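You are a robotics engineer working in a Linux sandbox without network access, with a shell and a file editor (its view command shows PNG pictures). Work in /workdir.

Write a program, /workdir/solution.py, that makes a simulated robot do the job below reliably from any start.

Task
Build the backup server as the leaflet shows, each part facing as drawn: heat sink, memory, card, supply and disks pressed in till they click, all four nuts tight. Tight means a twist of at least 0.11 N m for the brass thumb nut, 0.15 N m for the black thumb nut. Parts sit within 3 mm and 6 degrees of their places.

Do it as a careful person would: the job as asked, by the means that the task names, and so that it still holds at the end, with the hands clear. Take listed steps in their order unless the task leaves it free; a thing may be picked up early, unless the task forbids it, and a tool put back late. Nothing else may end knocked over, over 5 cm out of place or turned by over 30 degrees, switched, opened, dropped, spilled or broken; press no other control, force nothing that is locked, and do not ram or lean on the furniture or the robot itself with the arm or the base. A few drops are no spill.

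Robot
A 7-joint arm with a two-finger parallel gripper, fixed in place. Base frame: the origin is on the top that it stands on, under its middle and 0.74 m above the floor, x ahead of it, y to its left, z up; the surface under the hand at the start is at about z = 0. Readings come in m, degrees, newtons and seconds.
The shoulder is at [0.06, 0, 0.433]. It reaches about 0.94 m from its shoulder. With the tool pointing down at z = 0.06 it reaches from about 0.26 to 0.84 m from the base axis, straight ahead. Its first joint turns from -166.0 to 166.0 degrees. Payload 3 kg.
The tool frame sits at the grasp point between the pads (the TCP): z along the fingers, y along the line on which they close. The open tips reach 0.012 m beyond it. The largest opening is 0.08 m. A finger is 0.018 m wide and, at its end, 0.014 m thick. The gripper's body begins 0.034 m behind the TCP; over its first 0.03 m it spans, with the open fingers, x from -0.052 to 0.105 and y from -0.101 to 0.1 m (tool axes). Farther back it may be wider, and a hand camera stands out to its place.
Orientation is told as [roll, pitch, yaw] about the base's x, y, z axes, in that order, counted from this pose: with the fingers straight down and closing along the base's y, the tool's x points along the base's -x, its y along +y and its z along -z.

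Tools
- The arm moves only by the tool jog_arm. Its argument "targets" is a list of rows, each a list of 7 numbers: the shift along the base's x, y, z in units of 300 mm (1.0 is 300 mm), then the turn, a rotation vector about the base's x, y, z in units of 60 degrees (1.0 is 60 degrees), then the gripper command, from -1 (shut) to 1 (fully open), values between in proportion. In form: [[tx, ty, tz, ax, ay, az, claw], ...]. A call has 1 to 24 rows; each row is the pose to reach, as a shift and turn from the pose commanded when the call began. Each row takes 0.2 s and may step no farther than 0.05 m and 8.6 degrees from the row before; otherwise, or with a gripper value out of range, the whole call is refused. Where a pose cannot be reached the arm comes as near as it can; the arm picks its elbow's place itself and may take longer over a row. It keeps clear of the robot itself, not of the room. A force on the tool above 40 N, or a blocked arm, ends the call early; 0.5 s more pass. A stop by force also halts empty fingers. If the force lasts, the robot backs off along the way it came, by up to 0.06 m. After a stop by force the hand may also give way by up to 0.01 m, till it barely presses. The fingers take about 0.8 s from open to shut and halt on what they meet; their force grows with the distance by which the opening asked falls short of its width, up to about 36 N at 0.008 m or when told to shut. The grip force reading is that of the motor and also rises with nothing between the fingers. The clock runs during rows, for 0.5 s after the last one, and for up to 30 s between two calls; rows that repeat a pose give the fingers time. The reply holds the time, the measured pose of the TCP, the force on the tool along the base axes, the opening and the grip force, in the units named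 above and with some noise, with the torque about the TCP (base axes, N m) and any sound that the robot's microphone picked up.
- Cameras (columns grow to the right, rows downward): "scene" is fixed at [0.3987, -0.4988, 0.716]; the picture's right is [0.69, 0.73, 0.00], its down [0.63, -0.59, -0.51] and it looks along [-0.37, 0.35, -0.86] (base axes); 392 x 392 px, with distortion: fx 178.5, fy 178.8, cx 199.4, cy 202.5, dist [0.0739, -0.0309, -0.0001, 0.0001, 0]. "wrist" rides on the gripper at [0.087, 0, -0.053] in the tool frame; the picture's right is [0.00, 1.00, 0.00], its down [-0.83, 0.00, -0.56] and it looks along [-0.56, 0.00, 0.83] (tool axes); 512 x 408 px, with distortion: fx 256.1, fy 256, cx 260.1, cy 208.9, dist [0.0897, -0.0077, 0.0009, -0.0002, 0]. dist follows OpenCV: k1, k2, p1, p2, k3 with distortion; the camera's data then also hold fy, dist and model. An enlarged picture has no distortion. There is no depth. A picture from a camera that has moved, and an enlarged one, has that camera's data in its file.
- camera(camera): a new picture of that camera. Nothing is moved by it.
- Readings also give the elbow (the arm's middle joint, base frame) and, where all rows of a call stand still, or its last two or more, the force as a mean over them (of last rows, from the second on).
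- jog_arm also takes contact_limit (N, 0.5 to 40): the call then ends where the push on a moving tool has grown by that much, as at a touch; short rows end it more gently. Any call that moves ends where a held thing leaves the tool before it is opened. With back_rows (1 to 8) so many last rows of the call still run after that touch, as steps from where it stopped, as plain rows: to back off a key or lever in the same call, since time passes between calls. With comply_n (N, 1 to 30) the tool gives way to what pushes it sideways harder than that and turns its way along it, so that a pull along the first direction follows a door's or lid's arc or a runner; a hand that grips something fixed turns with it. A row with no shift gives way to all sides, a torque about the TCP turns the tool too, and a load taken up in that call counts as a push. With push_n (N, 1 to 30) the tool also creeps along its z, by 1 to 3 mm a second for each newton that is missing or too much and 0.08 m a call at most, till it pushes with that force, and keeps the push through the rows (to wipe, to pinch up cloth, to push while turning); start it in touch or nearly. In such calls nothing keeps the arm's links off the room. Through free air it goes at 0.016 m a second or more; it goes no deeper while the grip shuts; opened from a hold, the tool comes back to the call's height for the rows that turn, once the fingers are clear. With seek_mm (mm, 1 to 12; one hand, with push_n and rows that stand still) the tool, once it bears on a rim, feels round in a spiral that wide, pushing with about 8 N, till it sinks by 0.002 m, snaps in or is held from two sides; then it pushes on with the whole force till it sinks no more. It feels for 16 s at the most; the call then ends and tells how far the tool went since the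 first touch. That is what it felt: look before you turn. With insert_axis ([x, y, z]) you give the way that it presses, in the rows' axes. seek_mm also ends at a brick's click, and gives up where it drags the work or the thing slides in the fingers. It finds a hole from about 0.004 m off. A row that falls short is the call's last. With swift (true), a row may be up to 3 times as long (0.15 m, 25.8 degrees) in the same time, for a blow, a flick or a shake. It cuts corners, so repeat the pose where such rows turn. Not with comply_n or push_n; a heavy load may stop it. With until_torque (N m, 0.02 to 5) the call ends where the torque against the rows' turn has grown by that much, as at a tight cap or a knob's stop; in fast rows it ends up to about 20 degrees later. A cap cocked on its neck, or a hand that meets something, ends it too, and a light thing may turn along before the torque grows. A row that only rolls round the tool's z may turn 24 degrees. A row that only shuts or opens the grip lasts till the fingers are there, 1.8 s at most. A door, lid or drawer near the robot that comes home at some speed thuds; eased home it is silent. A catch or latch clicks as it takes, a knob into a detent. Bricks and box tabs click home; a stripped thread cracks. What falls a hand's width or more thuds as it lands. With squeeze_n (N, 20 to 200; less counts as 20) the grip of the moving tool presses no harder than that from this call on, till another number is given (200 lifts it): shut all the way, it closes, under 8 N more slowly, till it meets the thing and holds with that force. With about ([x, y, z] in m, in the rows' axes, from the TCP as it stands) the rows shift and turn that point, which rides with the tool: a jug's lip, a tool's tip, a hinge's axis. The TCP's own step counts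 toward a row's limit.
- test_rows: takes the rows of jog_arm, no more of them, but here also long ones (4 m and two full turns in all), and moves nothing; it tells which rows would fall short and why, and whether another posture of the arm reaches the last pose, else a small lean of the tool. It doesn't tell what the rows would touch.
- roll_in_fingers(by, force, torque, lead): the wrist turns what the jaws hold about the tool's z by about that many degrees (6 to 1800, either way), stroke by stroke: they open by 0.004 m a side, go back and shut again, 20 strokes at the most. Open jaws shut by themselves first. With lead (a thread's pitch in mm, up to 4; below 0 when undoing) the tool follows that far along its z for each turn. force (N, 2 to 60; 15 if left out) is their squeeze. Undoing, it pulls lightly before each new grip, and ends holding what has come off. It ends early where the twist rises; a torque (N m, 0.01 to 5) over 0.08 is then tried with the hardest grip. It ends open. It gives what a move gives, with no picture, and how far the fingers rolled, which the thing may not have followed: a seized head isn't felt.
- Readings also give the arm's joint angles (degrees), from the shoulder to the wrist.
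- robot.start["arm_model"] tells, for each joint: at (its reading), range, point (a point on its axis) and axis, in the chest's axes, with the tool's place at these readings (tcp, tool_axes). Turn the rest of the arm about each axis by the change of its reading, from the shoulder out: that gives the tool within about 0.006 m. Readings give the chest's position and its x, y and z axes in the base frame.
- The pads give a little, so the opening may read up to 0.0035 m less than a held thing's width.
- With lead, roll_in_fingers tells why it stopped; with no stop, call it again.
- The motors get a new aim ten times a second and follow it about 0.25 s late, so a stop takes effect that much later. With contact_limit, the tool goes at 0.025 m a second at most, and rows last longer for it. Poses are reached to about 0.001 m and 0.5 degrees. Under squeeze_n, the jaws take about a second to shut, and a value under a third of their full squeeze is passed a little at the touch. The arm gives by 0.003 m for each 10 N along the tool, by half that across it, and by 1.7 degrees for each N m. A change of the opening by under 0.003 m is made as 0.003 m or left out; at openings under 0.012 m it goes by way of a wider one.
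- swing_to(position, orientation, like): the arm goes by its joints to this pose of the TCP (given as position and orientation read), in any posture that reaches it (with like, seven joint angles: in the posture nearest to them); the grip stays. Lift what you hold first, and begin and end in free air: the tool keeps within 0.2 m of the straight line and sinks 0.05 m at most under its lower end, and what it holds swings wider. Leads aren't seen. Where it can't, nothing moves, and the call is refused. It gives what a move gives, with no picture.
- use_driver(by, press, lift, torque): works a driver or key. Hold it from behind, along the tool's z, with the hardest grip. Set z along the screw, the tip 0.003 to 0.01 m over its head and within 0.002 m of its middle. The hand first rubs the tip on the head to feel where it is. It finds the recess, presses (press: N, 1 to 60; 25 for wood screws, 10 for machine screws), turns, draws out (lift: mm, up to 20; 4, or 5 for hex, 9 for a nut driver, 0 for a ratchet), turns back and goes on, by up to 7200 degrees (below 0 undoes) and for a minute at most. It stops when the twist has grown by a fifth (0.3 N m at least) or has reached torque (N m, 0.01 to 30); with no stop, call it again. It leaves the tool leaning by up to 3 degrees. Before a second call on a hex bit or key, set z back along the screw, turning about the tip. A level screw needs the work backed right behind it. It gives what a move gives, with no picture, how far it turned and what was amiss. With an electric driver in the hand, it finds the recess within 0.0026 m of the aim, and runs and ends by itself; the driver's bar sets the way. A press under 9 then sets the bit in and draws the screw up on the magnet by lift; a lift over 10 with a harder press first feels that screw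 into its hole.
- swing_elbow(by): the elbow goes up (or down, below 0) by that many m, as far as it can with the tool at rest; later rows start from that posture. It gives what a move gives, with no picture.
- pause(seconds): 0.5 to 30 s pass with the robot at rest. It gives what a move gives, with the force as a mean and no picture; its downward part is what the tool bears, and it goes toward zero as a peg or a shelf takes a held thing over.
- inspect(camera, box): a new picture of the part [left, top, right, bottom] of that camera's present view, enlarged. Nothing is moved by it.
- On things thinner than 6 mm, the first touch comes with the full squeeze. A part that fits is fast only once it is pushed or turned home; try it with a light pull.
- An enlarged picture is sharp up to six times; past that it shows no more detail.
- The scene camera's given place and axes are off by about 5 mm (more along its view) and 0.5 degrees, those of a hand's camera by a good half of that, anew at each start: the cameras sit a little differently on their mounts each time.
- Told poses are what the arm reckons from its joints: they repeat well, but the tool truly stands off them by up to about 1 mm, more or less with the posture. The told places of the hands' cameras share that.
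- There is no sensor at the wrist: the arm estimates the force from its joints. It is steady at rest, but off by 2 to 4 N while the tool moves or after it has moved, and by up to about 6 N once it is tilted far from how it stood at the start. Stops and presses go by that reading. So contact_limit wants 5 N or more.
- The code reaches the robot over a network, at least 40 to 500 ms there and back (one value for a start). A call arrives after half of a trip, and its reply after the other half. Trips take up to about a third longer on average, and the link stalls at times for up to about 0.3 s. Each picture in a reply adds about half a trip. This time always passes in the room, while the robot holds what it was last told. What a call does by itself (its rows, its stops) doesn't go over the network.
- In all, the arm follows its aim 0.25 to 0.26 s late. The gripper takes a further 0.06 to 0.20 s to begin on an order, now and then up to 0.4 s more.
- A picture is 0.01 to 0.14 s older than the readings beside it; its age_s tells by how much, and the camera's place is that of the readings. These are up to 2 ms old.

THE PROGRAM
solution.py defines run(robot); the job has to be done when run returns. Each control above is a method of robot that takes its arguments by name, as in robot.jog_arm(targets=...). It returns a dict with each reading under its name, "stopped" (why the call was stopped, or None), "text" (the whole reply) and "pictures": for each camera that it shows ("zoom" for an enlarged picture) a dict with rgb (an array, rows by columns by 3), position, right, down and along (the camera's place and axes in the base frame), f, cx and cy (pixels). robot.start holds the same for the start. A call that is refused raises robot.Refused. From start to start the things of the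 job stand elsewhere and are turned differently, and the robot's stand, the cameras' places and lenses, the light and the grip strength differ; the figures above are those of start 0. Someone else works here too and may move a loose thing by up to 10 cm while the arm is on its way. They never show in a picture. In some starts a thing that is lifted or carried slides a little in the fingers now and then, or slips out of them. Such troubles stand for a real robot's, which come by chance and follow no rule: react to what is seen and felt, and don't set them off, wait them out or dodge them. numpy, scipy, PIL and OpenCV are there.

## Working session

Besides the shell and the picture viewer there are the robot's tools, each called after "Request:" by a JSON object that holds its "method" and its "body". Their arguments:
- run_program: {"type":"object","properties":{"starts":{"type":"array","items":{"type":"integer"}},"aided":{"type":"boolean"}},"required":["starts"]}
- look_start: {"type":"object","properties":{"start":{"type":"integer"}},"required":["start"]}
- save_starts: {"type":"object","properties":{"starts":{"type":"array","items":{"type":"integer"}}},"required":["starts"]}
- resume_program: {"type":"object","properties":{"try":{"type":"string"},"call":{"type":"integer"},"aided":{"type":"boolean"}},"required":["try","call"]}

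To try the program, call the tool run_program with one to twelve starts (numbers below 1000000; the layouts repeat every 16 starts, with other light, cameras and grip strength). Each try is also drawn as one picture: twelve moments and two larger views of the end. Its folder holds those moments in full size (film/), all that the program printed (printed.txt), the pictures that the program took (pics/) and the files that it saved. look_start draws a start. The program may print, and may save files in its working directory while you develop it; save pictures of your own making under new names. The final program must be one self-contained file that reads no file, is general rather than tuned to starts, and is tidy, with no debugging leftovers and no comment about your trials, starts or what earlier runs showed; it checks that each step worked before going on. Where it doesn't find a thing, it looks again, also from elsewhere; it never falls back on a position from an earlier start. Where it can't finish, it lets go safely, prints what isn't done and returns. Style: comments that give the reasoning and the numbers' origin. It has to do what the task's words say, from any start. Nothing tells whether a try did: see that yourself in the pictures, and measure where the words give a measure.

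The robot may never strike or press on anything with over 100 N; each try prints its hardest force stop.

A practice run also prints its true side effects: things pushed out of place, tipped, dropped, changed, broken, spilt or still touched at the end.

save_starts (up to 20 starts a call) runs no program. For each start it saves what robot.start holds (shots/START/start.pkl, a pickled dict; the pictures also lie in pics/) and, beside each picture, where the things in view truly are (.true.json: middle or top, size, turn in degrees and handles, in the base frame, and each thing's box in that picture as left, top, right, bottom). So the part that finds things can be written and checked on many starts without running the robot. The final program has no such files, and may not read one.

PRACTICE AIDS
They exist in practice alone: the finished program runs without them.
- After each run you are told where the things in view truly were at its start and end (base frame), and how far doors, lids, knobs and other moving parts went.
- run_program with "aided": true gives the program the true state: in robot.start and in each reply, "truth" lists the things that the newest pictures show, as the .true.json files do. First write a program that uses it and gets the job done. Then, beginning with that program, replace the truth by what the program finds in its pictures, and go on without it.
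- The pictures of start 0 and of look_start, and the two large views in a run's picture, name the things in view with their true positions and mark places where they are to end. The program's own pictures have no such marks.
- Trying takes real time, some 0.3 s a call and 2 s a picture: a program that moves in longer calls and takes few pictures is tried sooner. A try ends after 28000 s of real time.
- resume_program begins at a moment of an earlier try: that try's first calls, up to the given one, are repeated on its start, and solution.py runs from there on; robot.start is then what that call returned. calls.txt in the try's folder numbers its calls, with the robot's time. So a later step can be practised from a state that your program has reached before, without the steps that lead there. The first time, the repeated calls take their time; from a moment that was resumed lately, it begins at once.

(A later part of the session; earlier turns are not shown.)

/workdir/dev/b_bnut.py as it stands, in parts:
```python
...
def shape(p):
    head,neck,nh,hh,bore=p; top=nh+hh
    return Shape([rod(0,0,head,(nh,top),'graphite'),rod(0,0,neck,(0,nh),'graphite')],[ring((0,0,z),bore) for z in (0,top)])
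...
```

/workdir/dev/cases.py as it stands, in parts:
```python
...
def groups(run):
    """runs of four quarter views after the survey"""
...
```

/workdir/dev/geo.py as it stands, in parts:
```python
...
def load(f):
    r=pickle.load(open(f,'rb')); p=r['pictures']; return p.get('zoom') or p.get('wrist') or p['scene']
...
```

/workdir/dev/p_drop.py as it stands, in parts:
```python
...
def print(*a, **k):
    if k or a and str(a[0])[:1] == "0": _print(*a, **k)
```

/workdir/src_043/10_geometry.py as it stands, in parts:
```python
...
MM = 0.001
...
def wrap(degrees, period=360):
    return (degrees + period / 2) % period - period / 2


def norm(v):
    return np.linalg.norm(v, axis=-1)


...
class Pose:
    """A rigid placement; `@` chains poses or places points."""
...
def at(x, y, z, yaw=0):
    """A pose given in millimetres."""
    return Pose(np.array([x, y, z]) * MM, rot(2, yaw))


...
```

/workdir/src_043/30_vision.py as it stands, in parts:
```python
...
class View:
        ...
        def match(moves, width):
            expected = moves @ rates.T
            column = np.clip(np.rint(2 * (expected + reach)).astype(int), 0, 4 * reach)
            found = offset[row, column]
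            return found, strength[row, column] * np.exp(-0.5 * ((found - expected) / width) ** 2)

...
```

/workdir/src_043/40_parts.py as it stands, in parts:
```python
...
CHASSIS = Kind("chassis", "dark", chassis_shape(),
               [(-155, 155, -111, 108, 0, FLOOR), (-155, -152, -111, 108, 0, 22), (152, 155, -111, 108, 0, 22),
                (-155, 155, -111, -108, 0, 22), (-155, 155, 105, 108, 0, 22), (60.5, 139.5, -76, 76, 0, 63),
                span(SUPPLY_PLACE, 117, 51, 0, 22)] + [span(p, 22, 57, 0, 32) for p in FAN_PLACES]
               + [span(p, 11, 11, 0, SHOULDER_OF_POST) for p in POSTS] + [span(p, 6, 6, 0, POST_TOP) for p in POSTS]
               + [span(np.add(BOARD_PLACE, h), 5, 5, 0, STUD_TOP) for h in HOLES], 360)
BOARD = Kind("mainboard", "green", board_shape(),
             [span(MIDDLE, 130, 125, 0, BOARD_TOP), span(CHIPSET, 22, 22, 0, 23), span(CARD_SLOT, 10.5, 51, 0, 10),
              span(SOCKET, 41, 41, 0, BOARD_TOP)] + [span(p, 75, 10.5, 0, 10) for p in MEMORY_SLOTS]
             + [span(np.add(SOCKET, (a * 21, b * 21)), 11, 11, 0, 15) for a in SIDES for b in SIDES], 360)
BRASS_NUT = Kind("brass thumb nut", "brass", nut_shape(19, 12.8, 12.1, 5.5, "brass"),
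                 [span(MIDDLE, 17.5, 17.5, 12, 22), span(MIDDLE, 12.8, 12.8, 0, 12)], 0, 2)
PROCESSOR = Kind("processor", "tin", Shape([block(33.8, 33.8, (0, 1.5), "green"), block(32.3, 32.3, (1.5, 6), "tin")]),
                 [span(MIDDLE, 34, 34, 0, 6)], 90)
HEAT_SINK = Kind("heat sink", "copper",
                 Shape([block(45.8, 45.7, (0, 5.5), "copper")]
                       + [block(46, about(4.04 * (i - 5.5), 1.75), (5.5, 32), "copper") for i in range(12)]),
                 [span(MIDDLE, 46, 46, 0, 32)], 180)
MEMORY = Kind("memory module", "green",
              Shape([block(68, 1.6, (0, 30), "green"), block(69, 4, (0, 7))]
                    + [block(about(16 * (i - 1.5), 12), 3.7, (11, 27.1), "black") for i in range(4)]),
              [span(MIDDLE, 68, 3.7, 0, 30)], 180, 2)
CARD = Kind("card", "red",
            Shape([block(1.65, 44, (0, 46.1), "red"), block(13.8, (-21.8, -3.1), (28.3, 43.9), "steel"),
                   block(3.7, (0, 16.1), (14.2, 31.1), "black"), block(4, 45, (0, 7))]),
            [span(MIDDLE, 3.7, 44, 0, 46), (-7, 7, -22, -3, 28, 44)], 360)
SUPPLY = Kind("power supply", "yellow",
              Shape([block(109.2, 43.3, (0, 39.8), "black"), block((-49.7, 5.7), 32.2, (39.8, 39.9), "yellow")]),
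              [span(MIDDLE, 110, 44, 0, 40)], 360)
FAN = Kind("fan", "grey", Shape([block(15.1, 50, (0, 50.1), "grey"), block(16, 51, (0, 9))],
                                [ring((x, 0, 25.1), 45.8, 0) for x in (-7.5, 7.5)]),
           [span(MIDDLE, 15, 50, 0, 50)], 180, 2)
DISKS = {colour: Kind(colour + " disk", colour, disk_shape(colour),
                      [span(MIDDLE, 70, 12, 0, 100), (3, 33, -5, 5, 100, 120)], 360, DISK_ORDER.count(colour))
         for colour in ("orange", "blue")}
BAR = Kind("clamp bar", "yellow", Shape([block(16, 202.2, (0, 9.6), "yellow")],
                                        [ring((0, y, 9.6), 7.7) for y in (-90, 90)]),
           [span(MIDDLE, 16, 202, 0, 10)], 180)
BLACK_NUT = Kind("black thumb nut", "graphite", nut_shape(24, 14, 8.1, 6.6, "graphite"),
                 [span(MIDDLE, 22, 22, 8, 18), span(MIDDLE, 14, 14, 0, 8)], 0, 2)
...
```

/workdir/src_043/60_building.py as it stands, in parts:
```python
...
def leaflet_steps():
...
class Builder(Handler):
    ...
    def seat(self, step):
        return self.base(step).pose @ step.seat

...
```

View /tmp/m.png

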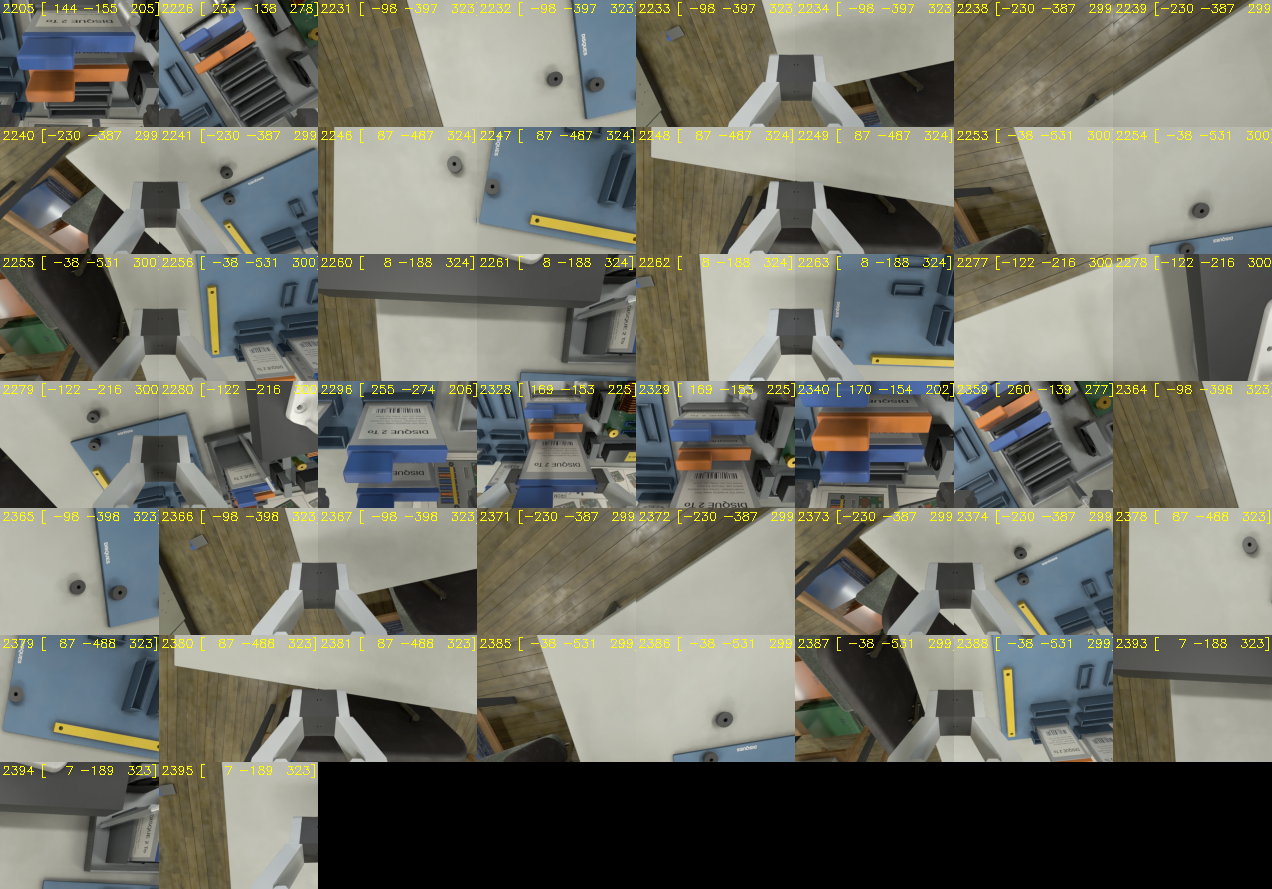

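```bash
cd /workdir && cat > dev/ends.py <<'EOF'
# the review's widest pictures of each run of a batch
import sys,glob,json,cv2,numpy as np
ims=[]
for run in sorted(glob.glob(f'/workdir/runs/{sys.argv[1]}_*'),key=lambda r:int(r.split('start')[-1])):
    if 'is built' not in open(run+'/printed.txt').read(): continue
    ns=sorted(int(f.split('/')[-1].split('_')[0]) for f in glob.glob(run+'/pics/*_zoom.png')); groups=[]
    for n in ns[-24:]:
        j=json.load(open(f'{run}/pics/{n:03d}_zoom.json')); p=np.array(j['position'])
        if not groups or np.linalg.norm(p-groups[-1][0])>0.002: groups.append((p,[]))
        groups[-1][1].append((j['f'],n))
    for p,g in groups[-2:]:
        n=min(g)[1]; im=cv2.imread(f'{run}/pics/{n:03d}_zoom.png'); im=cv2.resize((255*(im/255.)**0.75).astype(np.uint8),(384,306),interpolation=cv2.INTER_AREA)
        cv2.putText(im,run.split('start')[-1],(2,16),0,0.6,(0,255,255),2); ims.append(im)
cols=4; W=np.zeros((-(-len(ims)//cols)*306,cols*384,3),np.uint8)
for k,i in enumerate(ims): W[k//cols*306:k//cols*306+306,k%cols*384:k%cols*384+384]=i
cv2.imwrite('/tmp/m.png',W)
EOF
python3 dev/ends.py 043; cat runs/043_start80/printed.txt; grep -l truly runs/043_start80/* 2>/dev/null
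```

```text
The server is built.
runs/043_start80/solution.py
```

View /tmp/m.png

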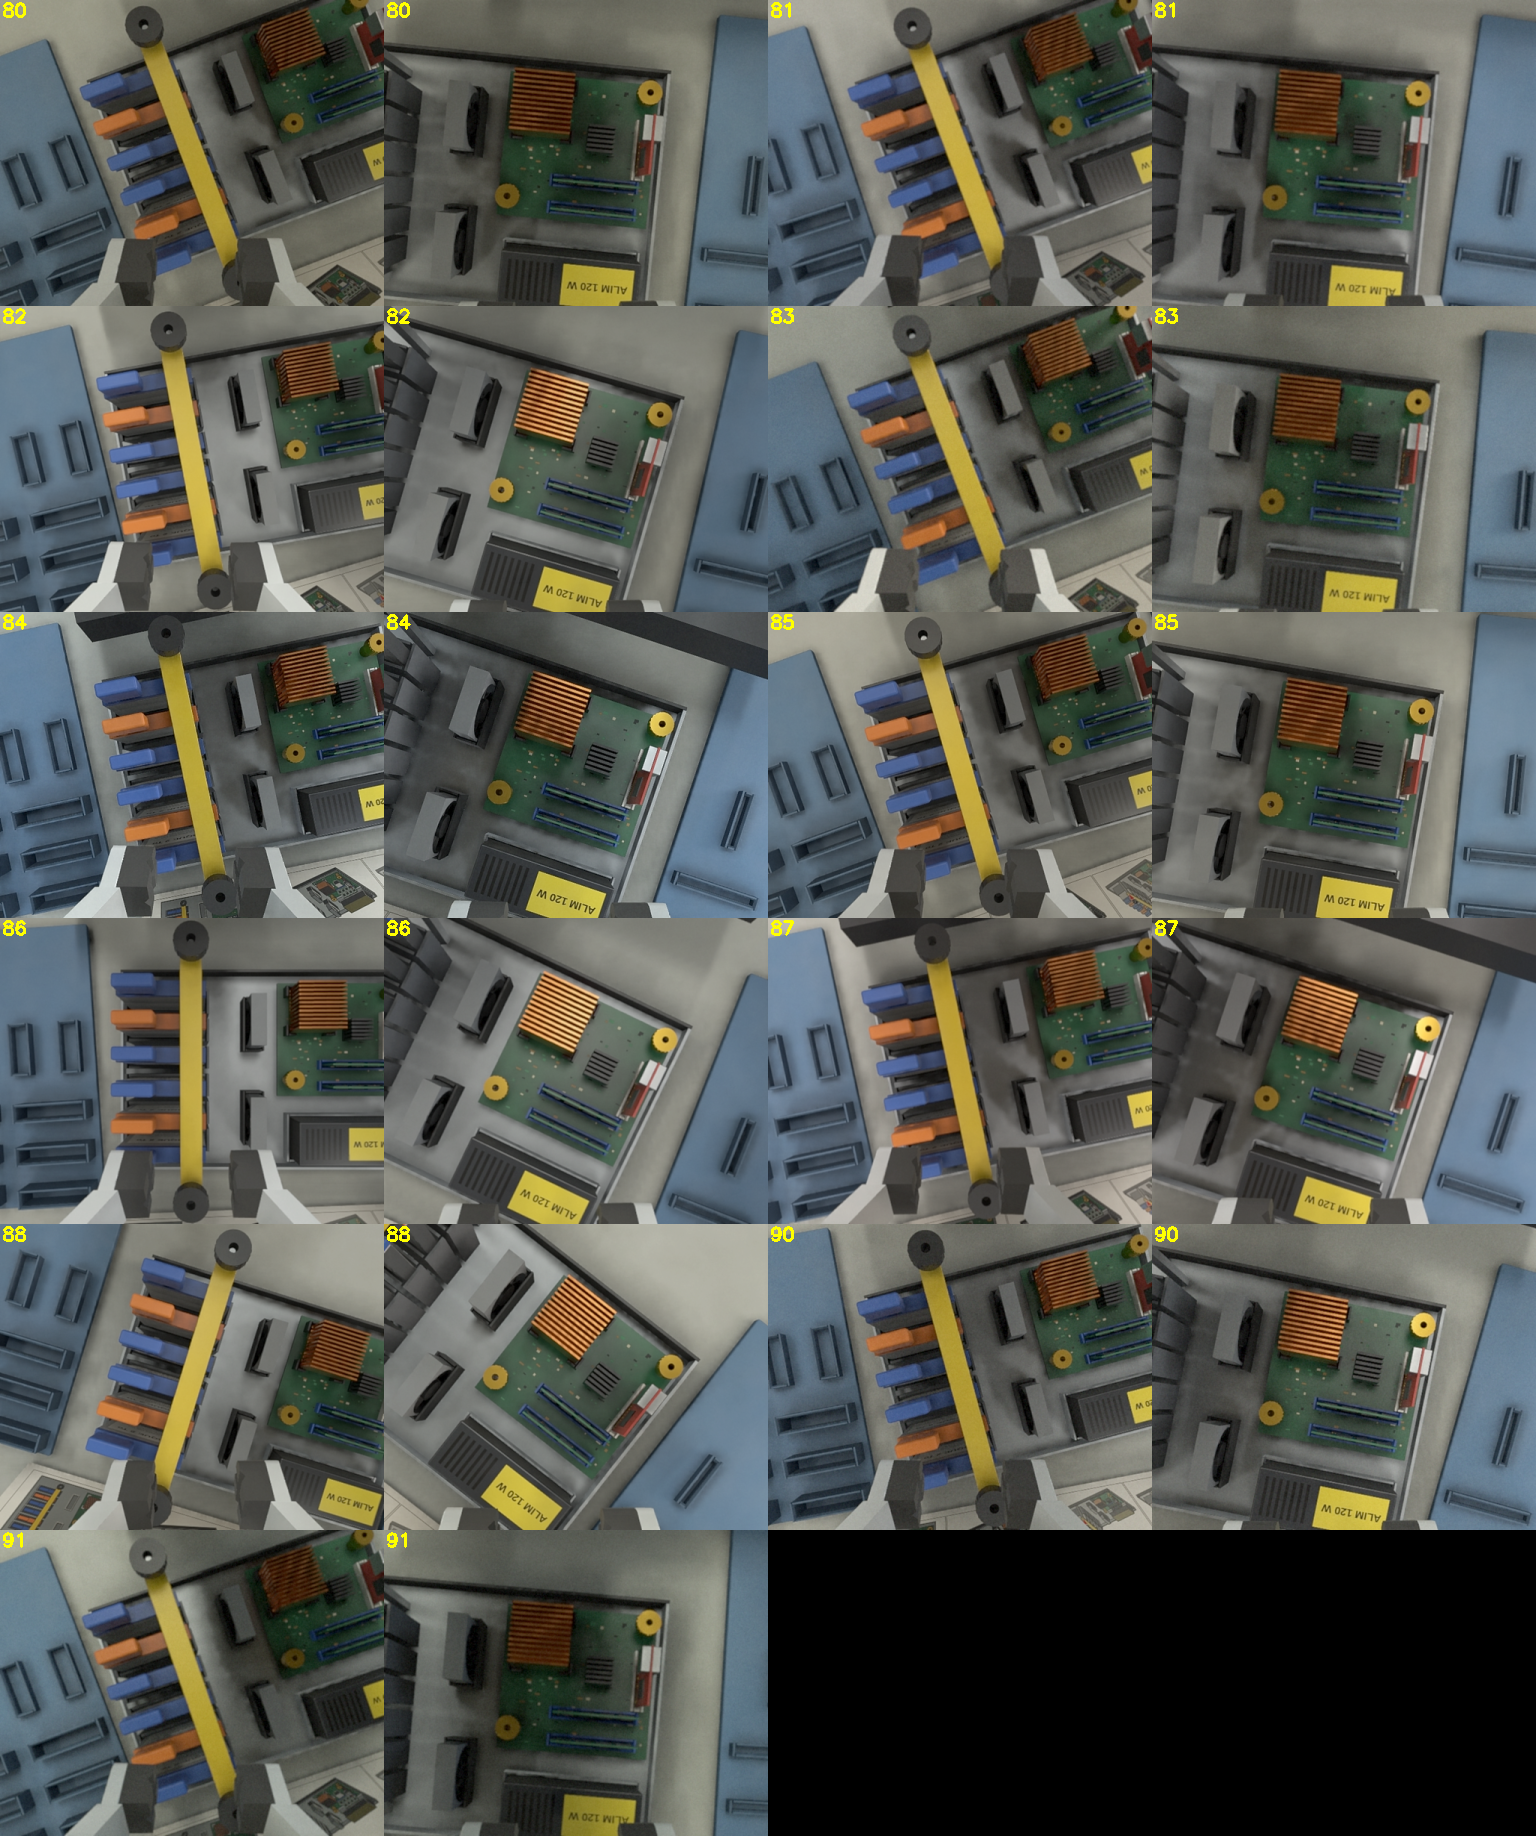

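```bash
cd /workdir && cat > dev/t_end.py <<'EOF'
exec(open('/workdir/dev/lib.py').read())
K=dict(B=BOARD,F=FAN,R=BAR,N=BRASS_NUT,H=HEAT_SINK,M=MEMORY,C=CARD,S=SUPPLY,D=None,K=BLACK_NUT,P=PROCESSOR)
for l in sys.stdin:
    name,*items=[x.split() for x in l.split(';')]; P=[(i[0],at(*map(float,i[1:]))) for i in items]; ch,bd=P[0][1],P[1][1]
    ch=Pose(ch.t*[1,1,0],ch.R); bd=Pose([*bd.t[:2],0.015],bd.R); out=[]
    for k,p in P[1:]:
        c=[(norm((b:=(ch if s.base is CHASSIS else bd))@s.seat@(s.kind.shape.middle*Z)-p.t)/MM,abs(wrap(p.yaw-b.yaw,s.kind.period or 1e-6))) for s in leaflet_steps() if s.kind is K[k] or k=='D' and s.kind in DISKS.values()]
        out.append((*min(c),k))
    print(name[0],'worst %.1f mm (%s)'%max(out)[::2],'worst %.0f deg'%max(o[1] for o in out))
EOF
python3 dev/t_end.py <<'EOF'
80;X 311 -47 65 -90;B 277 36 26 -90;F 363 -59 33 -89;F 263 -58 33 -90;R 312 -123 114 -90;N 321 -18 29;N 228 89 29;H 247 5 40 -90;M 305 52 33 -90;M 328 52 33 -91;C 273 88 41 -90;S 386 38 28 -90;D 325 -147 68 -90;D 273 -146 68 -90;D 377 -147 68 -90;D 247 -146 68 -90
81;X 320 -34 65 -87;B 283 46 27 -87;F 372 -44 33 -88;F 272 -48 33 -87;R 324 -111 114 -87;N 230 97 29;N 329 -5 29;H 254 13 40 -87;M 333 64 33 -87;M 310 63 33 93;C 276 98 41 -88;S 391 54 28 -87;D 391 -131 68 -87;D 287 -136 68 -88;D 261 -137 68 -88;D 313 -134 68 -87
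82;X 320 1 65 -93;B 292 85 27 -93;F 371 -14 33 -93;F 271 -8 33 -93;R 317 -76 114 -93;N 332 29 29;N 245 140 29;H 260 55 40 -93;M 344 98 33 -94;M 321 99 33 -93;C 291 137 41 -93;S 399 81 28 -93;D 329 -100 68 -93;D 277 -97 68 -93;D 381 -103 68 -93;D 303 -98 68 -93
83;X 299 -45 65 -91;B 266 37 26 -91;F 350 -57 33 -91;F 250 -56 33 89;R 299 -121 114 -91;N 218 92 29;N 310 -16 29;H 236 6 40 -91;M 317 53 33 -90;M 294 53 33 -91;C 263 89 41 -90;S 375 39 28 -91;D 311 -145 68 -91;D 259 -144 68 -91;D 363 -146 68 -91;D 285 -144 68 -91
84;X 276 13 65 -90;B 244 95 26 -90;F 328 1 33 -90;F 227 1 33 90;R 277 -64 114 -90;N 286 42 29;N 193 148 29;H 213 63 40 90;M 272 110 33 -90;M 295 110 33 -90;C 240 147 41 -90;S 351 97 28 -90;D 341 -88 68 -90;D 237 -87 68 -90;D 289 -87 68 -91;D 263 -87 68 -90
85;X 320 -41 65 -94;B 293 44 27 -94;F 371 -56 33 -94;F 271 -49 33 -94;R 317 -117 114 -94;N 247 100 29;N 333 -13 29;H 261 14 40 -94;M 345 56 33 -94;M 322 58 33 -94;C 292 96 41 -94;S 401 39 28 -94;D 250 -136 68 -94;D 276 -138 68 -94;D 380 -145 68 -94;D 328 -142 68 -94
86;X 315 56 65 -94;B 287 140 27 -94;F 366 40 33 -94;F 265 47 33 -94;R 312 -20 114 86;N 327 85 29;N 240 197 29;H 255 110 40 -93;M 316 154 33 -94;M 339 153 33 -94;C 286 192 41 -94;S 395 136 28 -94;D 297 -43 68 -94;D 271 -41 68 -94;D 375 -48 68 -94;D 323 -44 68 -94
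87;X 277 15 65 -90;B 244 97 27 -90;F 328 3 33 -90;F 228 4 33 90;R 278 -61 114 -90;N 288 44 29;N 194 151 29;H 214 65 40 -90;M 295 113 33 -90;M 272 113 33 -90;C 240 149 41 -90;S 352 100 28 -90;D 343 -85 68 -90;D 239 -85 68 -91;D 213 -85 68 -90;D 265 -85 68 -90
88;X 348 -105 65 -135;B 383 -24 26 -135;F 376 -150 33 -135;F 306 -80 33 45;R 295 -160 114 -135;N 376 -92 29;N 385 49 29;H 340 -25 40 -135;M 414 -32 33 -135;M 431 -49 33 -135;C 418 16 41 -135;S 461 -98 28 -135;D 269 -167 68 -135;D 251 -149 68 -135;D 233 -130 68 -135;D 288 -186 68 -135
90;X 321 12 65 -86;B 282 92 27 -85;F 373 5 33 94;F 274 -3 33 -86;R 329 -64 114 -86;N 329 42 29;N 228 141 29;H 255 57 40 -85;M 309 110 33 -85;M 332 112 33 -86;C 274 143 41 -85;S 389 103 28 -86;D 395 -82 68 -86;D 291 -90 68 -85;D 317 -88 68 -86;D 265 -92 68 -86
91;X 337 -55 65 -92;B 306 28 27 -92;F 388 -69 33 88;F 289 -66 33 88;R 337 -131 114 -92;N 258 82 29;N 349 -27 29;H 275 -3 40 -91;M 358 42 33 88;M 335 43 33 88;C 304 80 41 -91;S 414 27 28 -92;D 401 -157 68 -92;D 297 -154 68 -91;D 349 -156 68 -92;D 323 -155 68 -92
EOF
```

```text
80 worst 2.2 mm (F) worst 1 deg
81 worst 2.6 mm (S) worst 1 deg
82 worst 2.7 mm (B) worst 1 deg
83 worst 1.6 mm (N) worst 1 deg
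84 worst 3.0 mm (B) worst 1 deg
85 worst 2.4 mm (B) worst 0 deg
86 worst 2.4 mm (R) worst 1 deg
87 worst 2.1 mm (B) worst 1 deg
88 worst 2.6 mm (F) worst 0 deg
90 worst 2.8 mm (R) worst 1 deg
91 worst 2.7 mm (R) worst 1 deg
```

```bash
cd /workdir && sed -i 's/ch=Pose(ch.t\*\[1,1,0\],ch.R)/ch=Pose(ch.t*[1,1,0],ch.R)@Pose(-CHASSIS.shape.middle*[1,1,0])/' dev/t_end.py && python3 dev/t_end.py <<'EOF'
84;X 276 13 65 -90;B 244 95 26 -90;F 328 1 33 -90;F 227 1 33 90;R 277 -64 114 -90;N 286 42 29;N 193 148 29;H 213 63 40 90;M 272 110 33 -90;M 295 110 33 -90;C 240 147 41 -90;S 351 97 28 -90;D 341 -88 68 -90;D 237 -87 68 -90;D 289 -87 68 -91;D 263 -87 68 -90
90;X 321 12 65 -86;B 282 92 27 -85;F 373 5 33 94;F 274 -3 33 -86;R 329 -64 114 -86;N 329 42 29;N 228 141 29;H 255 57 40 -85;M 309 110 33 -85;M 332 112 33 -86;C 274 143 41 -85;S 389 103 28 -86;D 395 -82 68 -86;D 291 -90 68 -85;D 317 -88 68 -86;D 265 -92 68 -86
91;X 337 -55 65 -92;B 306 28 27 -92;F 388 -69 33 88;F 289 -66 33 88;R 337 -131 114 -92;N 258 82 29;N 349 -27 29;H 275 -3 40 -91;M 358 42 33 88;M 335 43 33 88;C 304 80 41 -91;S 414 27 28 -92;D 401 -157 68 -92;D 297 -154 68 -91;D 349 -156 68 -92;D 323 -155 68 -92
82;X 320 1 65 -93;B 292 85 27 -93;F 371 -14 33 -93;F 271 -8 33 -93;R 317 -76 114 -93;N 332 29 29;N 245 140 29;H 260 55 40 -93;M 344 98 33 -94;M 321 99 33 -93;C 291 137 41 -93;S 399 81 28 -93;D 329 -100 68 -93;D 277 -97 68 -93;D 381 -103 68 -93;D 303 -98 68 -93
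EOF
cat > dev/swings.py <<'EOF'
import glob,re,sys,numpy as np
def swings(pattern):
    for f in sorted(glob.glob(f'/workdir/runs/{pattern}/trace.txt')):
        prev=None; seq=[]; view=None
        for l in open(f):
            if re.match(r'\d+ v\d+',l): view=l.split()[1]
            m=re.match(r'(\d+) (\w+) .*? t [\d.]+ \[(.*?)\].* w ([\d.]+) ([\d.-]+) q \[(.*?)\]',l)
            if not m: continue
            r=dict(call=int(m[1]),p=np.array(m[3].split(),float),w=float(m[4]),F=float(m[5]),q=np.array(m[6].split(),float),view=view)
            if m[2]=='swing_to': seq=(seq or [prev])+[r]
            else:
                if seq: yield f.split('/')[-2],seq
                seq=[]
            prev=r
if __name__=='__main__':
    n=0
    for run,seq in swings(sys.argv[1]):
        if seq[0]['F']>15 and seq[0]['w']>0.002:
            P=np.array([r['p'] for r in seq]); a,b=P[0,:2],P[-1,:2]; s=np.clip((P[:,:2]-a)@(b-a)/((b-a)@(b-a)+1),0,1); d=np.linalg.norm(P[:,:2]-a-s[:,None]*(b-a),axis=1); n+=1
            if d.max()>110: print(run,seq[0]['call'],len(seq),'w',seq[0]['w'],P[0].round(),P[-1].round(),'stray',round(d.max()),P[d.argmax()].round(),'zmax',round(P[:,2].max()))
    print(n)
EOF
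python3 dev/swings.py '04[02]_*'
```

```text
84 worst 2.0 mm (N) worst 1 deg
90 worst 1.8 mm (N) worst 1 deg
91 worst 1.4 mm (R) worst 1 deg
82 worst 1.5 mm (B) worst 1 deg
040_start33 322 7 w 0.0168 [ 186. -290.  152.] [ 186. -290.  152.] stray 113 [ 106. -370.  191.] zmax 191
040_start33 665 9 w 0.0143 [ 275. -310.  130.] [293. -56. 131.] stray 156 [ 224. -457.  207.] zmax 221
040_start33 708 8 w 0.0143 [ 350. -146.  201.] [373. -46. 130.] stray 126 [498. -63. 293.] zmax 295
040_start33 743 16 w 0.0698 [ 437. -274.  178.] [ 279. -150.  192.] stray 347 [  58. -418.  248.] zmax 273
040_start33 995 10 w 0.0213 [ 247. -429.  106.] [ 237. -118.  185.] stray 390 [-145. -349.  209.] zmax 209
040_start34 324 11 w 0.0168 [357. 376. 100.] [ 184. -267.  114.] stray 294 [-104. -319.  200.] zmax 200
040_start34 700 7 w 0.0144 [ 274. -261.  119.] [301. -10. 132.] stray 145 [305. 134. 187.] zmax 209
040_start34 792 11 w 0.03 [ 344. -348.  196.] [ 268. -124.  209.] stray 327 [  16. -398.  298.] zmax 298
040_start34 1040 9 w 0.0148 [ 395. -408.   90.] [364. 383.  98.] stray 328 [702. 141. 372.] zmax 431
040_start34 1102 10 w 0.0215 [ 264. -304.  105.] [237. -76. 184.] stray 149 [ 305. -448.  266.] zmax 266
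040_start36 478 8 w 0.0326 [158. 417. 100.] [158. 418. 101.] stray 147 [281. 498. 123.] zmax 123
040_start36 857 10 w 0.067 [329. 410.  93.] [ 137. -248.   92.] stray 235 [444. -34. 226.] zmax 232
040_start36 1187 9 w 0.0672 [ 139. -263.  120.] [332. -67. 257.] stray 243 [ -93. -191.  200.] zmax 257
040_start36 1304 10 w 0.067 [307. 377.  95.] [ 137. -248.   93.] stray 278 [ 444. -178.  243.] zmax 243
040_start36 1340 11 w 0.067 [ 137. -248.   95.] [ 137. -248.   96.] stray 145 [  93. -386.  135.] zmax 140
040_start36 1449 6 w 0.067 [ 136. -248.   95.] [ 136. -247.   96.] stray 152 [  32. -360.  176.] zmax 176
040_start36 1554 8 w 0.067 [ 137. -246.   96.] [ 137. -248.   96.] stray 283 [-143. -287.  178.] zmax 178
040_start36 1934 11 w 0.067 [ 136. -247.   95.] [ 137. -247.   95.] stray 201 [ -58. -197.  131.] zmax 179
040_start36 1969 7 w 0.0673 [ 137. -246.  102.] [ 136. -248.   99.] stray 119 [  68. -346.  175.] zmax 175
040_start37 116 6 w 0.0217 [292.  62. 100.] [292.  62. 100.] stray 128 [402. 128. 186.] zmax 186
040_start37 752 9 w 0.0143 [ 276. -310.  130.] [291. -56. 140.] stray 166 [457. -60. 255.] zmax 255
040_start37 794 4 w 0.0143 [ 275. -255.  129.] [372. -57. 131.] stray 158 [ 122. -216.  222.] zmax 222
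040_start37 842 16 w 0.0698 [ 436. -380.  178.] [ 267. -149.  191.] stray 224 [ 305. -561.  273.] zmax 273
040_start37 899 10 w 0.07 [ 293. -151.  189.] [ 293. -151.  189.] stray 317 [   1. -276.  226.] zmax 259
040_start37 1159 11 w 0.0212 [ 266. -405.  105.] [ 228. -114.  185.] stray 248 [ 489. -198.  272.] zmax 272
040_start38 421 7 w 0.0317 [265. 113. 117.] [264. 113. 117.] stray 118 [382. 120. 157.] zmax 157
040_start38 650 13 w 0.0143 [ 275. -211.  119.] [295.  51. 140.] stray 226 [  78. -322.  201.] zmax 231
040_start38 741 9 w 0.0143 [412.  77. 170.] [314.  55. 130.] stray 138 [476. 199. 205.] zmax 205
040_start38 832 10 w 0.0699 [ 345. -280.  176.] [266. -46. 188.] stray 309 [ 104. -473.  228.] zmax 378
040_start38 924 8 w 0.0699 [ 437. -280.  177.] [317. -50. 188.] stray 123 [431.  -1. 263.] zmax 272
040_start38 1118 10 w 0.0213 [ 118. -278.  106.] [224. -18. 185.] stray 251 [ 404. -241.  247.] zmax 264
040_start39 380 15 w 0.0168 [305. 378. 101.] [  54. -334.  141.] stray 301 [ 432. -168.  201.] zmax 236
040_start39 794 9 w 0.0499 [ 243. -361.  128.] [328.   5. 129.] stray 244 [  48. -507.  223.] zmax 227
040_start39 831 9 w 0.0701 [ 388. -330.  177.] [229. -93. 189.] stray 139 [ 424. -135.  252.] zmax 261
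040_start39 914 10 w 0.0701 [ 296. -330.  177.] [280. -92. 189.] stray 160 [ 293. -490.  251.] zmax 276
040_start39 1013 12 w 0.0701 [ 341. -330.  176.] [324. -88. 239.] stray 112 [425. -40. 281.] zmax 310
040_start39 1169 12 w 0.0217 [ 151. -356.  104.] [188. -61. 196.] stray 351 [-184. -200.  249.] zmax 249
040_start40 320 9 w 0.017 [646. 125. 101.] [  56. -207.  112.] stray 136 [  76. -342.  228.] zmax 246
040_start40 623 10 w 0.0668 [538.  44. 103.] [  62. -204.   93.] stray 278 [ 296. -395.  223.] zmax 242
040_start40 1013 8 w 0.0285 [  65. -217.   96.] [  65. -217.   95.] stray 147 [ 147. -340.  216.] zmax 226
040_start40 1047 9 w 0.0288 [  57. -229.   96.] [637. 120. 229.] stray 322 [ 466. -358.  302.] zmax 302
040_start40 1161 10 w 0.0668 [645. 147.  96.] [  64. -200.  103.] stray 304 [437. 377. 193.] zmax 196
040_start41 192 5 w 0.0165 [208.  95. 107.] [207.  96. 107.] stray 114 [302.  30. 135.] zmax 135
040_start41 511 10 w 0.017 [312. 325. 100.] [ 132. -292.  142.] stray 160 [ 353. -105.  225.] zmax 233
040_start41 705 7 w 0.0316 [160. 368.  98.] [232.   1.  99.] stray 133 [325. 217. 123.] zmax 126
040_start41 724 14 w 0.0316 [232.   0. 119.] [ 124. -291.  121.] stray 219 [ 347. -320.  201.] zmax 207
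040_start41 772 10 w 0.0316 [ 139. -298.   99.] [233.  -1.  99.] stray 122 [  25. -253.  149.] zmax 190
040_start41 794 10 w 0.0316 [232.  -1. 120.] [ 131. -298.  122.] stray 221 [ -62. -405.  212.] zmax 212
040_start41 886 8 w 0.0456 [164. 296. 116.] [233.   1. 115.] stray 196 [311. 426. 214.] zmax 214
040_start41 1097 9 w 0.05 [ 236. -392.  129.] [313. 334. 126.] stray 190 [465. -31. 262.] zmax 262
040_start41 1180 12 w 0.0143 [ 308. -166.  202.] [314. -58. 131.] stray 312 [270. 251. 155.] zmax 291
040_start41 1229 8 w 0.03 [ 295. -397.  196.] [ 222. -170.  209.] stray 191 [ 101. -419.  267.] zmax 272
040_start41 1273 10 w 0.0699 [ 294. -275.  177.] [ 242. -162.  189.] stray 210 [  64. -278.  175.] zmax 277
040_start41 1324 8 w 0.0699 [ 387. -379.  178.] [ 270. -160.  190.] stray 139 [ 247. -411.  259.] zmax 259
040_start41 1403 13 w 0.0699 [ 342. -379.  176.] [ 307. -148.  259.] stray 189 [ 278. -557.  313.] zmax 340
040_start42 858 8 w 0.0145 [ 275. -299.  129.] [303.  -4. 131.] stray 187 [ 474. -176.  212.] zmax 226
040_start42 900 8 w 0.0143 [ 281. -364.  132.] [370.   6. 133.] stray 144 [ 162. -243.  203.] zmax 226
040_start42 938 9 w 0.0699 [ 436. -226.  178.] [ 284. -100.  191.] stray 225 [ 230. -348.  273.] zmax 286
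040_start42 989 11 w 0.0699 [ 345. -225.  177.] [311. -98. 189.] stray 131 [ 345. -357.  294.] zmax 377
040_start42 1048 10 w 0.0699 [336. -94. 189.] [336. -94. 189.] stray 117 [ 450. -118.  283.] zmax 290
040_start42 1201 7 w 0.0151 [328. -66. 173.] [327. -66. 176.] stray 137 [466. -67. 276.] zmax 276
040_start43 557 4 w 0.0134 [289.  79. 122.] [289.  79. 130.] stray 126 [200. 169. 138.] zmax 138
040_start43 590 9 w 0.0437 [ 187. -298.  117.] [412.  28. 128.] stray 134 [ 305. -362.  215.] zmax 223
040_start43 738 10 w 0.0697 [ 313. -166.  190.] [ 313. -164.  190.] stray 280 [ 249. -439.  280.] zmax 280
040_start45 494 8 w 0.0169 [323. 382. 100.] [ 133. -268.  112.] stray 291 [ 475. -136.  314.] zmax 369
040_start46 363 7 w 0.0218 [317. 385.  96.] [316. 384.  96.] stray 305 [ 12. 359. 176.] zmax 176
040_start46 722 11 w 0.0439 [ 135. -248.  107.] [350. 109. 118.] stray 201 [ 383. -226.  214.] zmax 215
040_start46 836 14 w 0.07 [ 296. -331.  177.] [229. -83. 190.] stray 234 [ 212. -549.  248.] zmax 288
040_start46 899 10 w 0.07 [ 294. -226.  177.] [256. -85. 188.] stray 127 [ 175. -271.  202.] zmax 235
040_start46 952 10 w 0.07 [ 387. -331.  178.] [282. -85. 190.] stray 112 [ 362. -440.  238.] zmax 278
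040_start46 1121 10 w 0.015 [ 259. -427.   90.] [286. -57. 181.] stray 246 [  32. -523.  260.] zmax 260
040_start46 1171 7 w 0.0214 [  46. -345.  108.] [197. -61. 186.] stray 217 [ 398. -143.  279.] zmax 279
042_start65 705 9 w 0.0142 [ 349. -145.  200.] [370. -44. 130.] stray 139 [508. -23. 265.] zmax 295
042_start65 742 12 w 0.0698 [ 437. -274.  179.] [ 278. -150.  192.] stray 195 [ 285. -403.  278.] zmax 284
042_start65 991 8 w 0.0217 [ 174. -386.  105.] [ 236. -116.  185.] stray 175 [ 344. -425.  129.] zmax 248
042_start66 734 8 w 0.0143 [ 274. -260.  119.] [300. -11. 130.] stray 133 [ 157. -323.  210.] zmax 210
042_start66 823 9 w 0.03 [ 344. -348.  197.] [ 268. -124.  210.] stray 148 [ 213. -418.  305.] zmax 305
042_start66 870 10 w 0.0701 [ 344. -225.  177.] [ 295. -106.  189.] stray 422 [ -33. -414.  278.] zmax 278
042_start66 927 8 w 0.0701 [ 322. -108.  190.] [ 321. -107.  190.] stray 225 [ 264. -326.  269.] zmax 272
042_start66 973 15 w 0.0701 [ 347. -108.  189.] [ 347. -107.  189.] stray 364 [220. 234. 184.] zmax 271
042_start66 1094 8 w 0.0149 [318. -76. 174.] [318. -76. 178.] stray 165 [ 330. -241.  215.] zmax 215
042_start66 1136 8 w 0.0219 [ 195. -331.  105.] [236. -78. 186.] stray 178 [ 380. -298.  207.] zmax 224
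042_start68 502 4 w 0.0328 [235.  72.  96.] [235.  72.  96.] stray 111 [343. 100. 124.] zmax 124
042_start68 541 9 w 0.0459 [316. 384. 109.] [316. 385. 109.] stray 123 [276. 502. 149.] zmax 171
042_start68 828 9 w 0.07 [ 388. -329.  177.] [230. -94. 189.] stray 420 [ -64. -408.  185.] zmax 311
042_start68 914 12 w 0.07 [ 387. -225.  178.] [283. -96. 189.] stray 139 [ 239. -264.  283.] zmax 325
042_start68 964 8 w 0.07 [ 295. -330.  177.] [309. -96. 189.] stray 118 [ 239. -433.  250.] zmax 322
042_start68 1126 3 w 0.0218 [199. -67. 184.] [199. -67. 184.] stray 205 [ 399. -109.  250.] zmax 250
042_start69 103 6 w 0.0216 [294.  61. 100.] [294.  61. 100.] stray 125 [403. 125. 186.] zmax 186
042_start69 160 10 w 0.0168 [377. 338. 100.] [204. 300. 136.] stray 227 [ 85. 494. 221.] zmax 221
042_start69 723 7 w 0.0142 [ 276. -309.  119.] [292. -56. 140.] stray 137 [ 423. -157.  224.] zmax 224
042_start69 790 7 w 0.0698 [ 438. -380.  179.] [ 268. -149.  190.] stray 138 [ 428. -134.  321.] zmax 333
042_start69 837 11 w 0.0699 [ 294. -150.  190.] [ 294. -150.  188.] stray 211 [ 196. -338.  233.] zmax 285
042_start70 661 12 w 0.0143 [ 275. -209.  119.] [294.  54. 141.] stray 199 [ 481. -109.  220.] zmax 225
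042_start70 735 11 w 0.07 [ 344. -280.  176.] [267. -44. 189.] stray 360 [ -10. -354.  207.] zmax 315
042_start70 820 10 w 0.07 [ 436. -280.  176.] [317. -47. 188.] stray 250 [ 308. -495.  223.] zmax 244
042_start70 907 7 w 0.07 [ 390. -280.  177.] [384. -96. 189.] stray 120 [ 270. -268.  237.] zmax 237
042_start70 1016 11 w 0.0216 [ 118. -276.  106.] [233. -17. 185.] stray 224 [180. 200. 240.] zmax 249
042_start71 792 10 w 0.017 [  58. -341.  104.] [290.  52. 106.] stray 189 [ 290. -320.  241.] zmax 241
042_start71 924 4 w 0.0322 [238.  80.  98.] [238.  80.  98.] stray 153 [390.  69. 165.] zmax 165
042_start71 944 5 w 0.0322 [159. 417. 103.] [159. 417. 102.] stray 119 [247. 498. 173.] zmax 173
042_start71 981 12 w 0.0318 [218.  76.  99.] [218.  76.  99.] stray 265 [350. 306. 153.] zmax 166
042_start71 999 8 w 0.0318 [217.  76. 109.] [166. 346. 122.] stray 210 [381. 338. 173.] zmax 219
042_start71 1533 5 w 0.0666 [314. 117. 102.] [224.  75. 122.] stray 116 [400. 194. 153.] zmax 153
042_start71 1797 16 w 0.0144 [ 224. -203.  120.] [246.   4. 129.] stray 307 [235. 311. 189.] zmax 227
042_start71 1843 15 w 0.05 [ 243. -361.  128.] [325.   4. 130.] stray 398 [-155. -353.  138.] zmax 225
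042_start71 1900 13 w 0.0699 [ 294. -329.  177.] [226. -93. 189.] stray 203 [ 108. -410.  240.] zmax 286
042_start71 1962 8 w 0.0699 [ 296. -224.  176.] [256. -97. 188.] stray 371 [ -81. -261.  186.] zmax 232
042_start71 2012 13 w 0.0699 [ 387. -224.  177.] [283. -95. 190.] stray 462 [  16. -500.  235.] zmax 288
042_start71 2243 10 w 0.0699 [ 339. -225.  176.] [309. -95. 188.] stray 310 [  92. -412.  282.] zmax 282
042_start71 2433 9 w 0.0699 [ 289. -101.  161.] [308. -81. 190.] stray 120 [ 378. -182.  184.] zmax 200
042_start71 2679 10 w 0.0699 [ 340. -329.  177.] [325. -77. 240.] stray 149 [473. -54. 295.] zmax 299
042_start71 2728 8 w 0.03 [ 386. -346.  198.] [ 359. -102.  279.] stray 147 [ 253. -408.  364.] zmax 364
042_start71 2839 12 w 0.0699 [299. 366. 101.] [ 329. -224.  175.] stray 295 [612.  32. 366.] zmax 385
042_start71 2918 7 w 0.0148 [ 276. -416.  100.] [288. -52. 180.] stray 160 [ 441. -280.  213.] zmax 279
042_start72 373 14 w 0.017 [637. 128.  98.] [637. 129.  99.] stray 373 [473. 464. 176.] zmax 182
042_start72 753 7 w 0.0497 [  69. -331.  129.] [306. -77. 129.] stray 193 [ 417. -241.  223.] zmax 228
042_start72 796 9 w 0.0143 [ 156. -233.  128.] [ 374. -148.  130.] stray 159 [   8. -293.  195.] zmax 227
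042_start72 925 8 w 0.0699 [ 285. -179.  189.] [ 286. -179.  189.] stray 243 [466. -16. 241.] zmax 277
042_start72 1068 7 w 0.0151 [ 296. -160.  173.] [ 296. -159.  177.] stray 117 [ 302. -276.  200.] zmax 212
042_start73 735 7 w 0.0316 [159. 366.  98.] [239.  -8.  99.] stray 152 [335. 271. 143.] zmax 168
042_start73 754 12 w 0.0316 [239.  -8. 129.] [ 140. -293.  141.] stray 212 [ 397. -200.  203.] zmax 228
042_start73 910 11 w 0.0316 [240.  -8. 129.] [ 130. -297.  121.] stray 224 [ 366. -306.  215.] zmax 225
042_start73 957 7 w 0.0323 [ 142. -297.   96.] [158. 365. 102.] stray 282 [431.  16. 184.] zmax 195
042_start73 1271 7 w 0.0317 [158. 364.  96.] [160. 364. 102.] stray 203 [249. 181. 161.] zmax 161
042_start73 1730 8 w 0.0318 [160. 386. 104.] [158. 364. 102.] stray 230 [337. 220. 195.] zmax 226
042_start74 441 9 w 0.0169 [374. 378. 100.] [202. 350. 136.] stray 146 [ 57. 364. 171.] zmax 171
042_start74 483 5 w 0.0173 [207. 345. 109.] [327.  46. 105.] stray 146 [418. 210. 144.] zmax 144
042_start74 1034 8 w 0.0144 [ 274. -298.  129.] [302.   6. 131.] stray 188 [ 474. -168.  211.] zmax 225
042_start74 1141 11 w 0.0301 [ 435. -346.  196.] [ 283. -112.  210.] stray 380 [  57. -461.  267.] zmax 278
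042_start74 1190 11 w 0.07 [ 343. -222.  177.] [308. -88. 189.] stray 185 [ 504. -108.  329.] zmax 329
042_start74 1438 8 w 0.0211 [ 159. -396.  105.] [237. -65. 186.] stray 216 [ 418. -238.  231.] zmax 231
042_start75 1269 8 w 0.0218 [ 420. -138.  184.] [410.  34. 132.] stray 424 [ 152. -466.  259.] zmax 259
042_start77 814 9 w 0.0442 [ 136. -248.  106.] [339.  91. 118.] stray 191 [ 402. -177.  228.] zmax 231
042_start77 890 9 w 0.0144 [314. 393. 130.] [242. -14. 129.] stray 117 [362. -11. 183.] zmax 183
042_start77 941 6 w 0.0144 [ 225. -204.  129.] [321.  -7. 130.] stray 205 [ 197. -408.  240.] zmax 240
042_start77 991 10 w 0.0701 [ 387. -330.  177.] [ 228. -112.  190.] stray 133 [ 209. -312.  285.] zmax 289
042_start77 1137 10 w 0.0701 [ 294. -330.  177.] [ 281. -107.  190.] stray 200 [ 150. -468.  274.] zmax 288
042_start77 1375 9 w 0.0218 [ 204. -382.  105.] [187. -79. 196.] stray 193 [ 397. -373.  180.] zmax 218
042_start77 1531 11 w 0.0214 [  45. -353.  102.] [314. 392.  97.] stray 374 [ 455. -320.  306.] zmax 342
042_start77 1600 11 w 0.0218 [347.  83. 120.] [359. -65. 184.] stray 129 [353. 212. 194.] zmax 242
042_start78 1005 14 w 0.0143 [ 304. -103.  201.] [326.  11. 130.] stray 297 [ 276. -399.  233.] zmax 255
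042_start78 1082 11 w 0.07 [ 388. -331.  178.] [229. -84. 190.] stray 191 [ 358. -520.  271.] zmax 273
042_start78 1283 10 w 0.07 [ 295. -226.  178.] [333. -68. 269.] stray 407 [  -6. -500.  314.] zmax 349
042_start78 1368 7 w 0.0148 [ 262. -428.  101.] [287. -55. 181.] stray 156 [ 420. -391.  254.] zmax 300
042_start78 1420 7 w 0.0213 [  46. -344.  107.] [196. -57. 185.] stray 183 [ 255. -339.  129.] zmax 193
205
```

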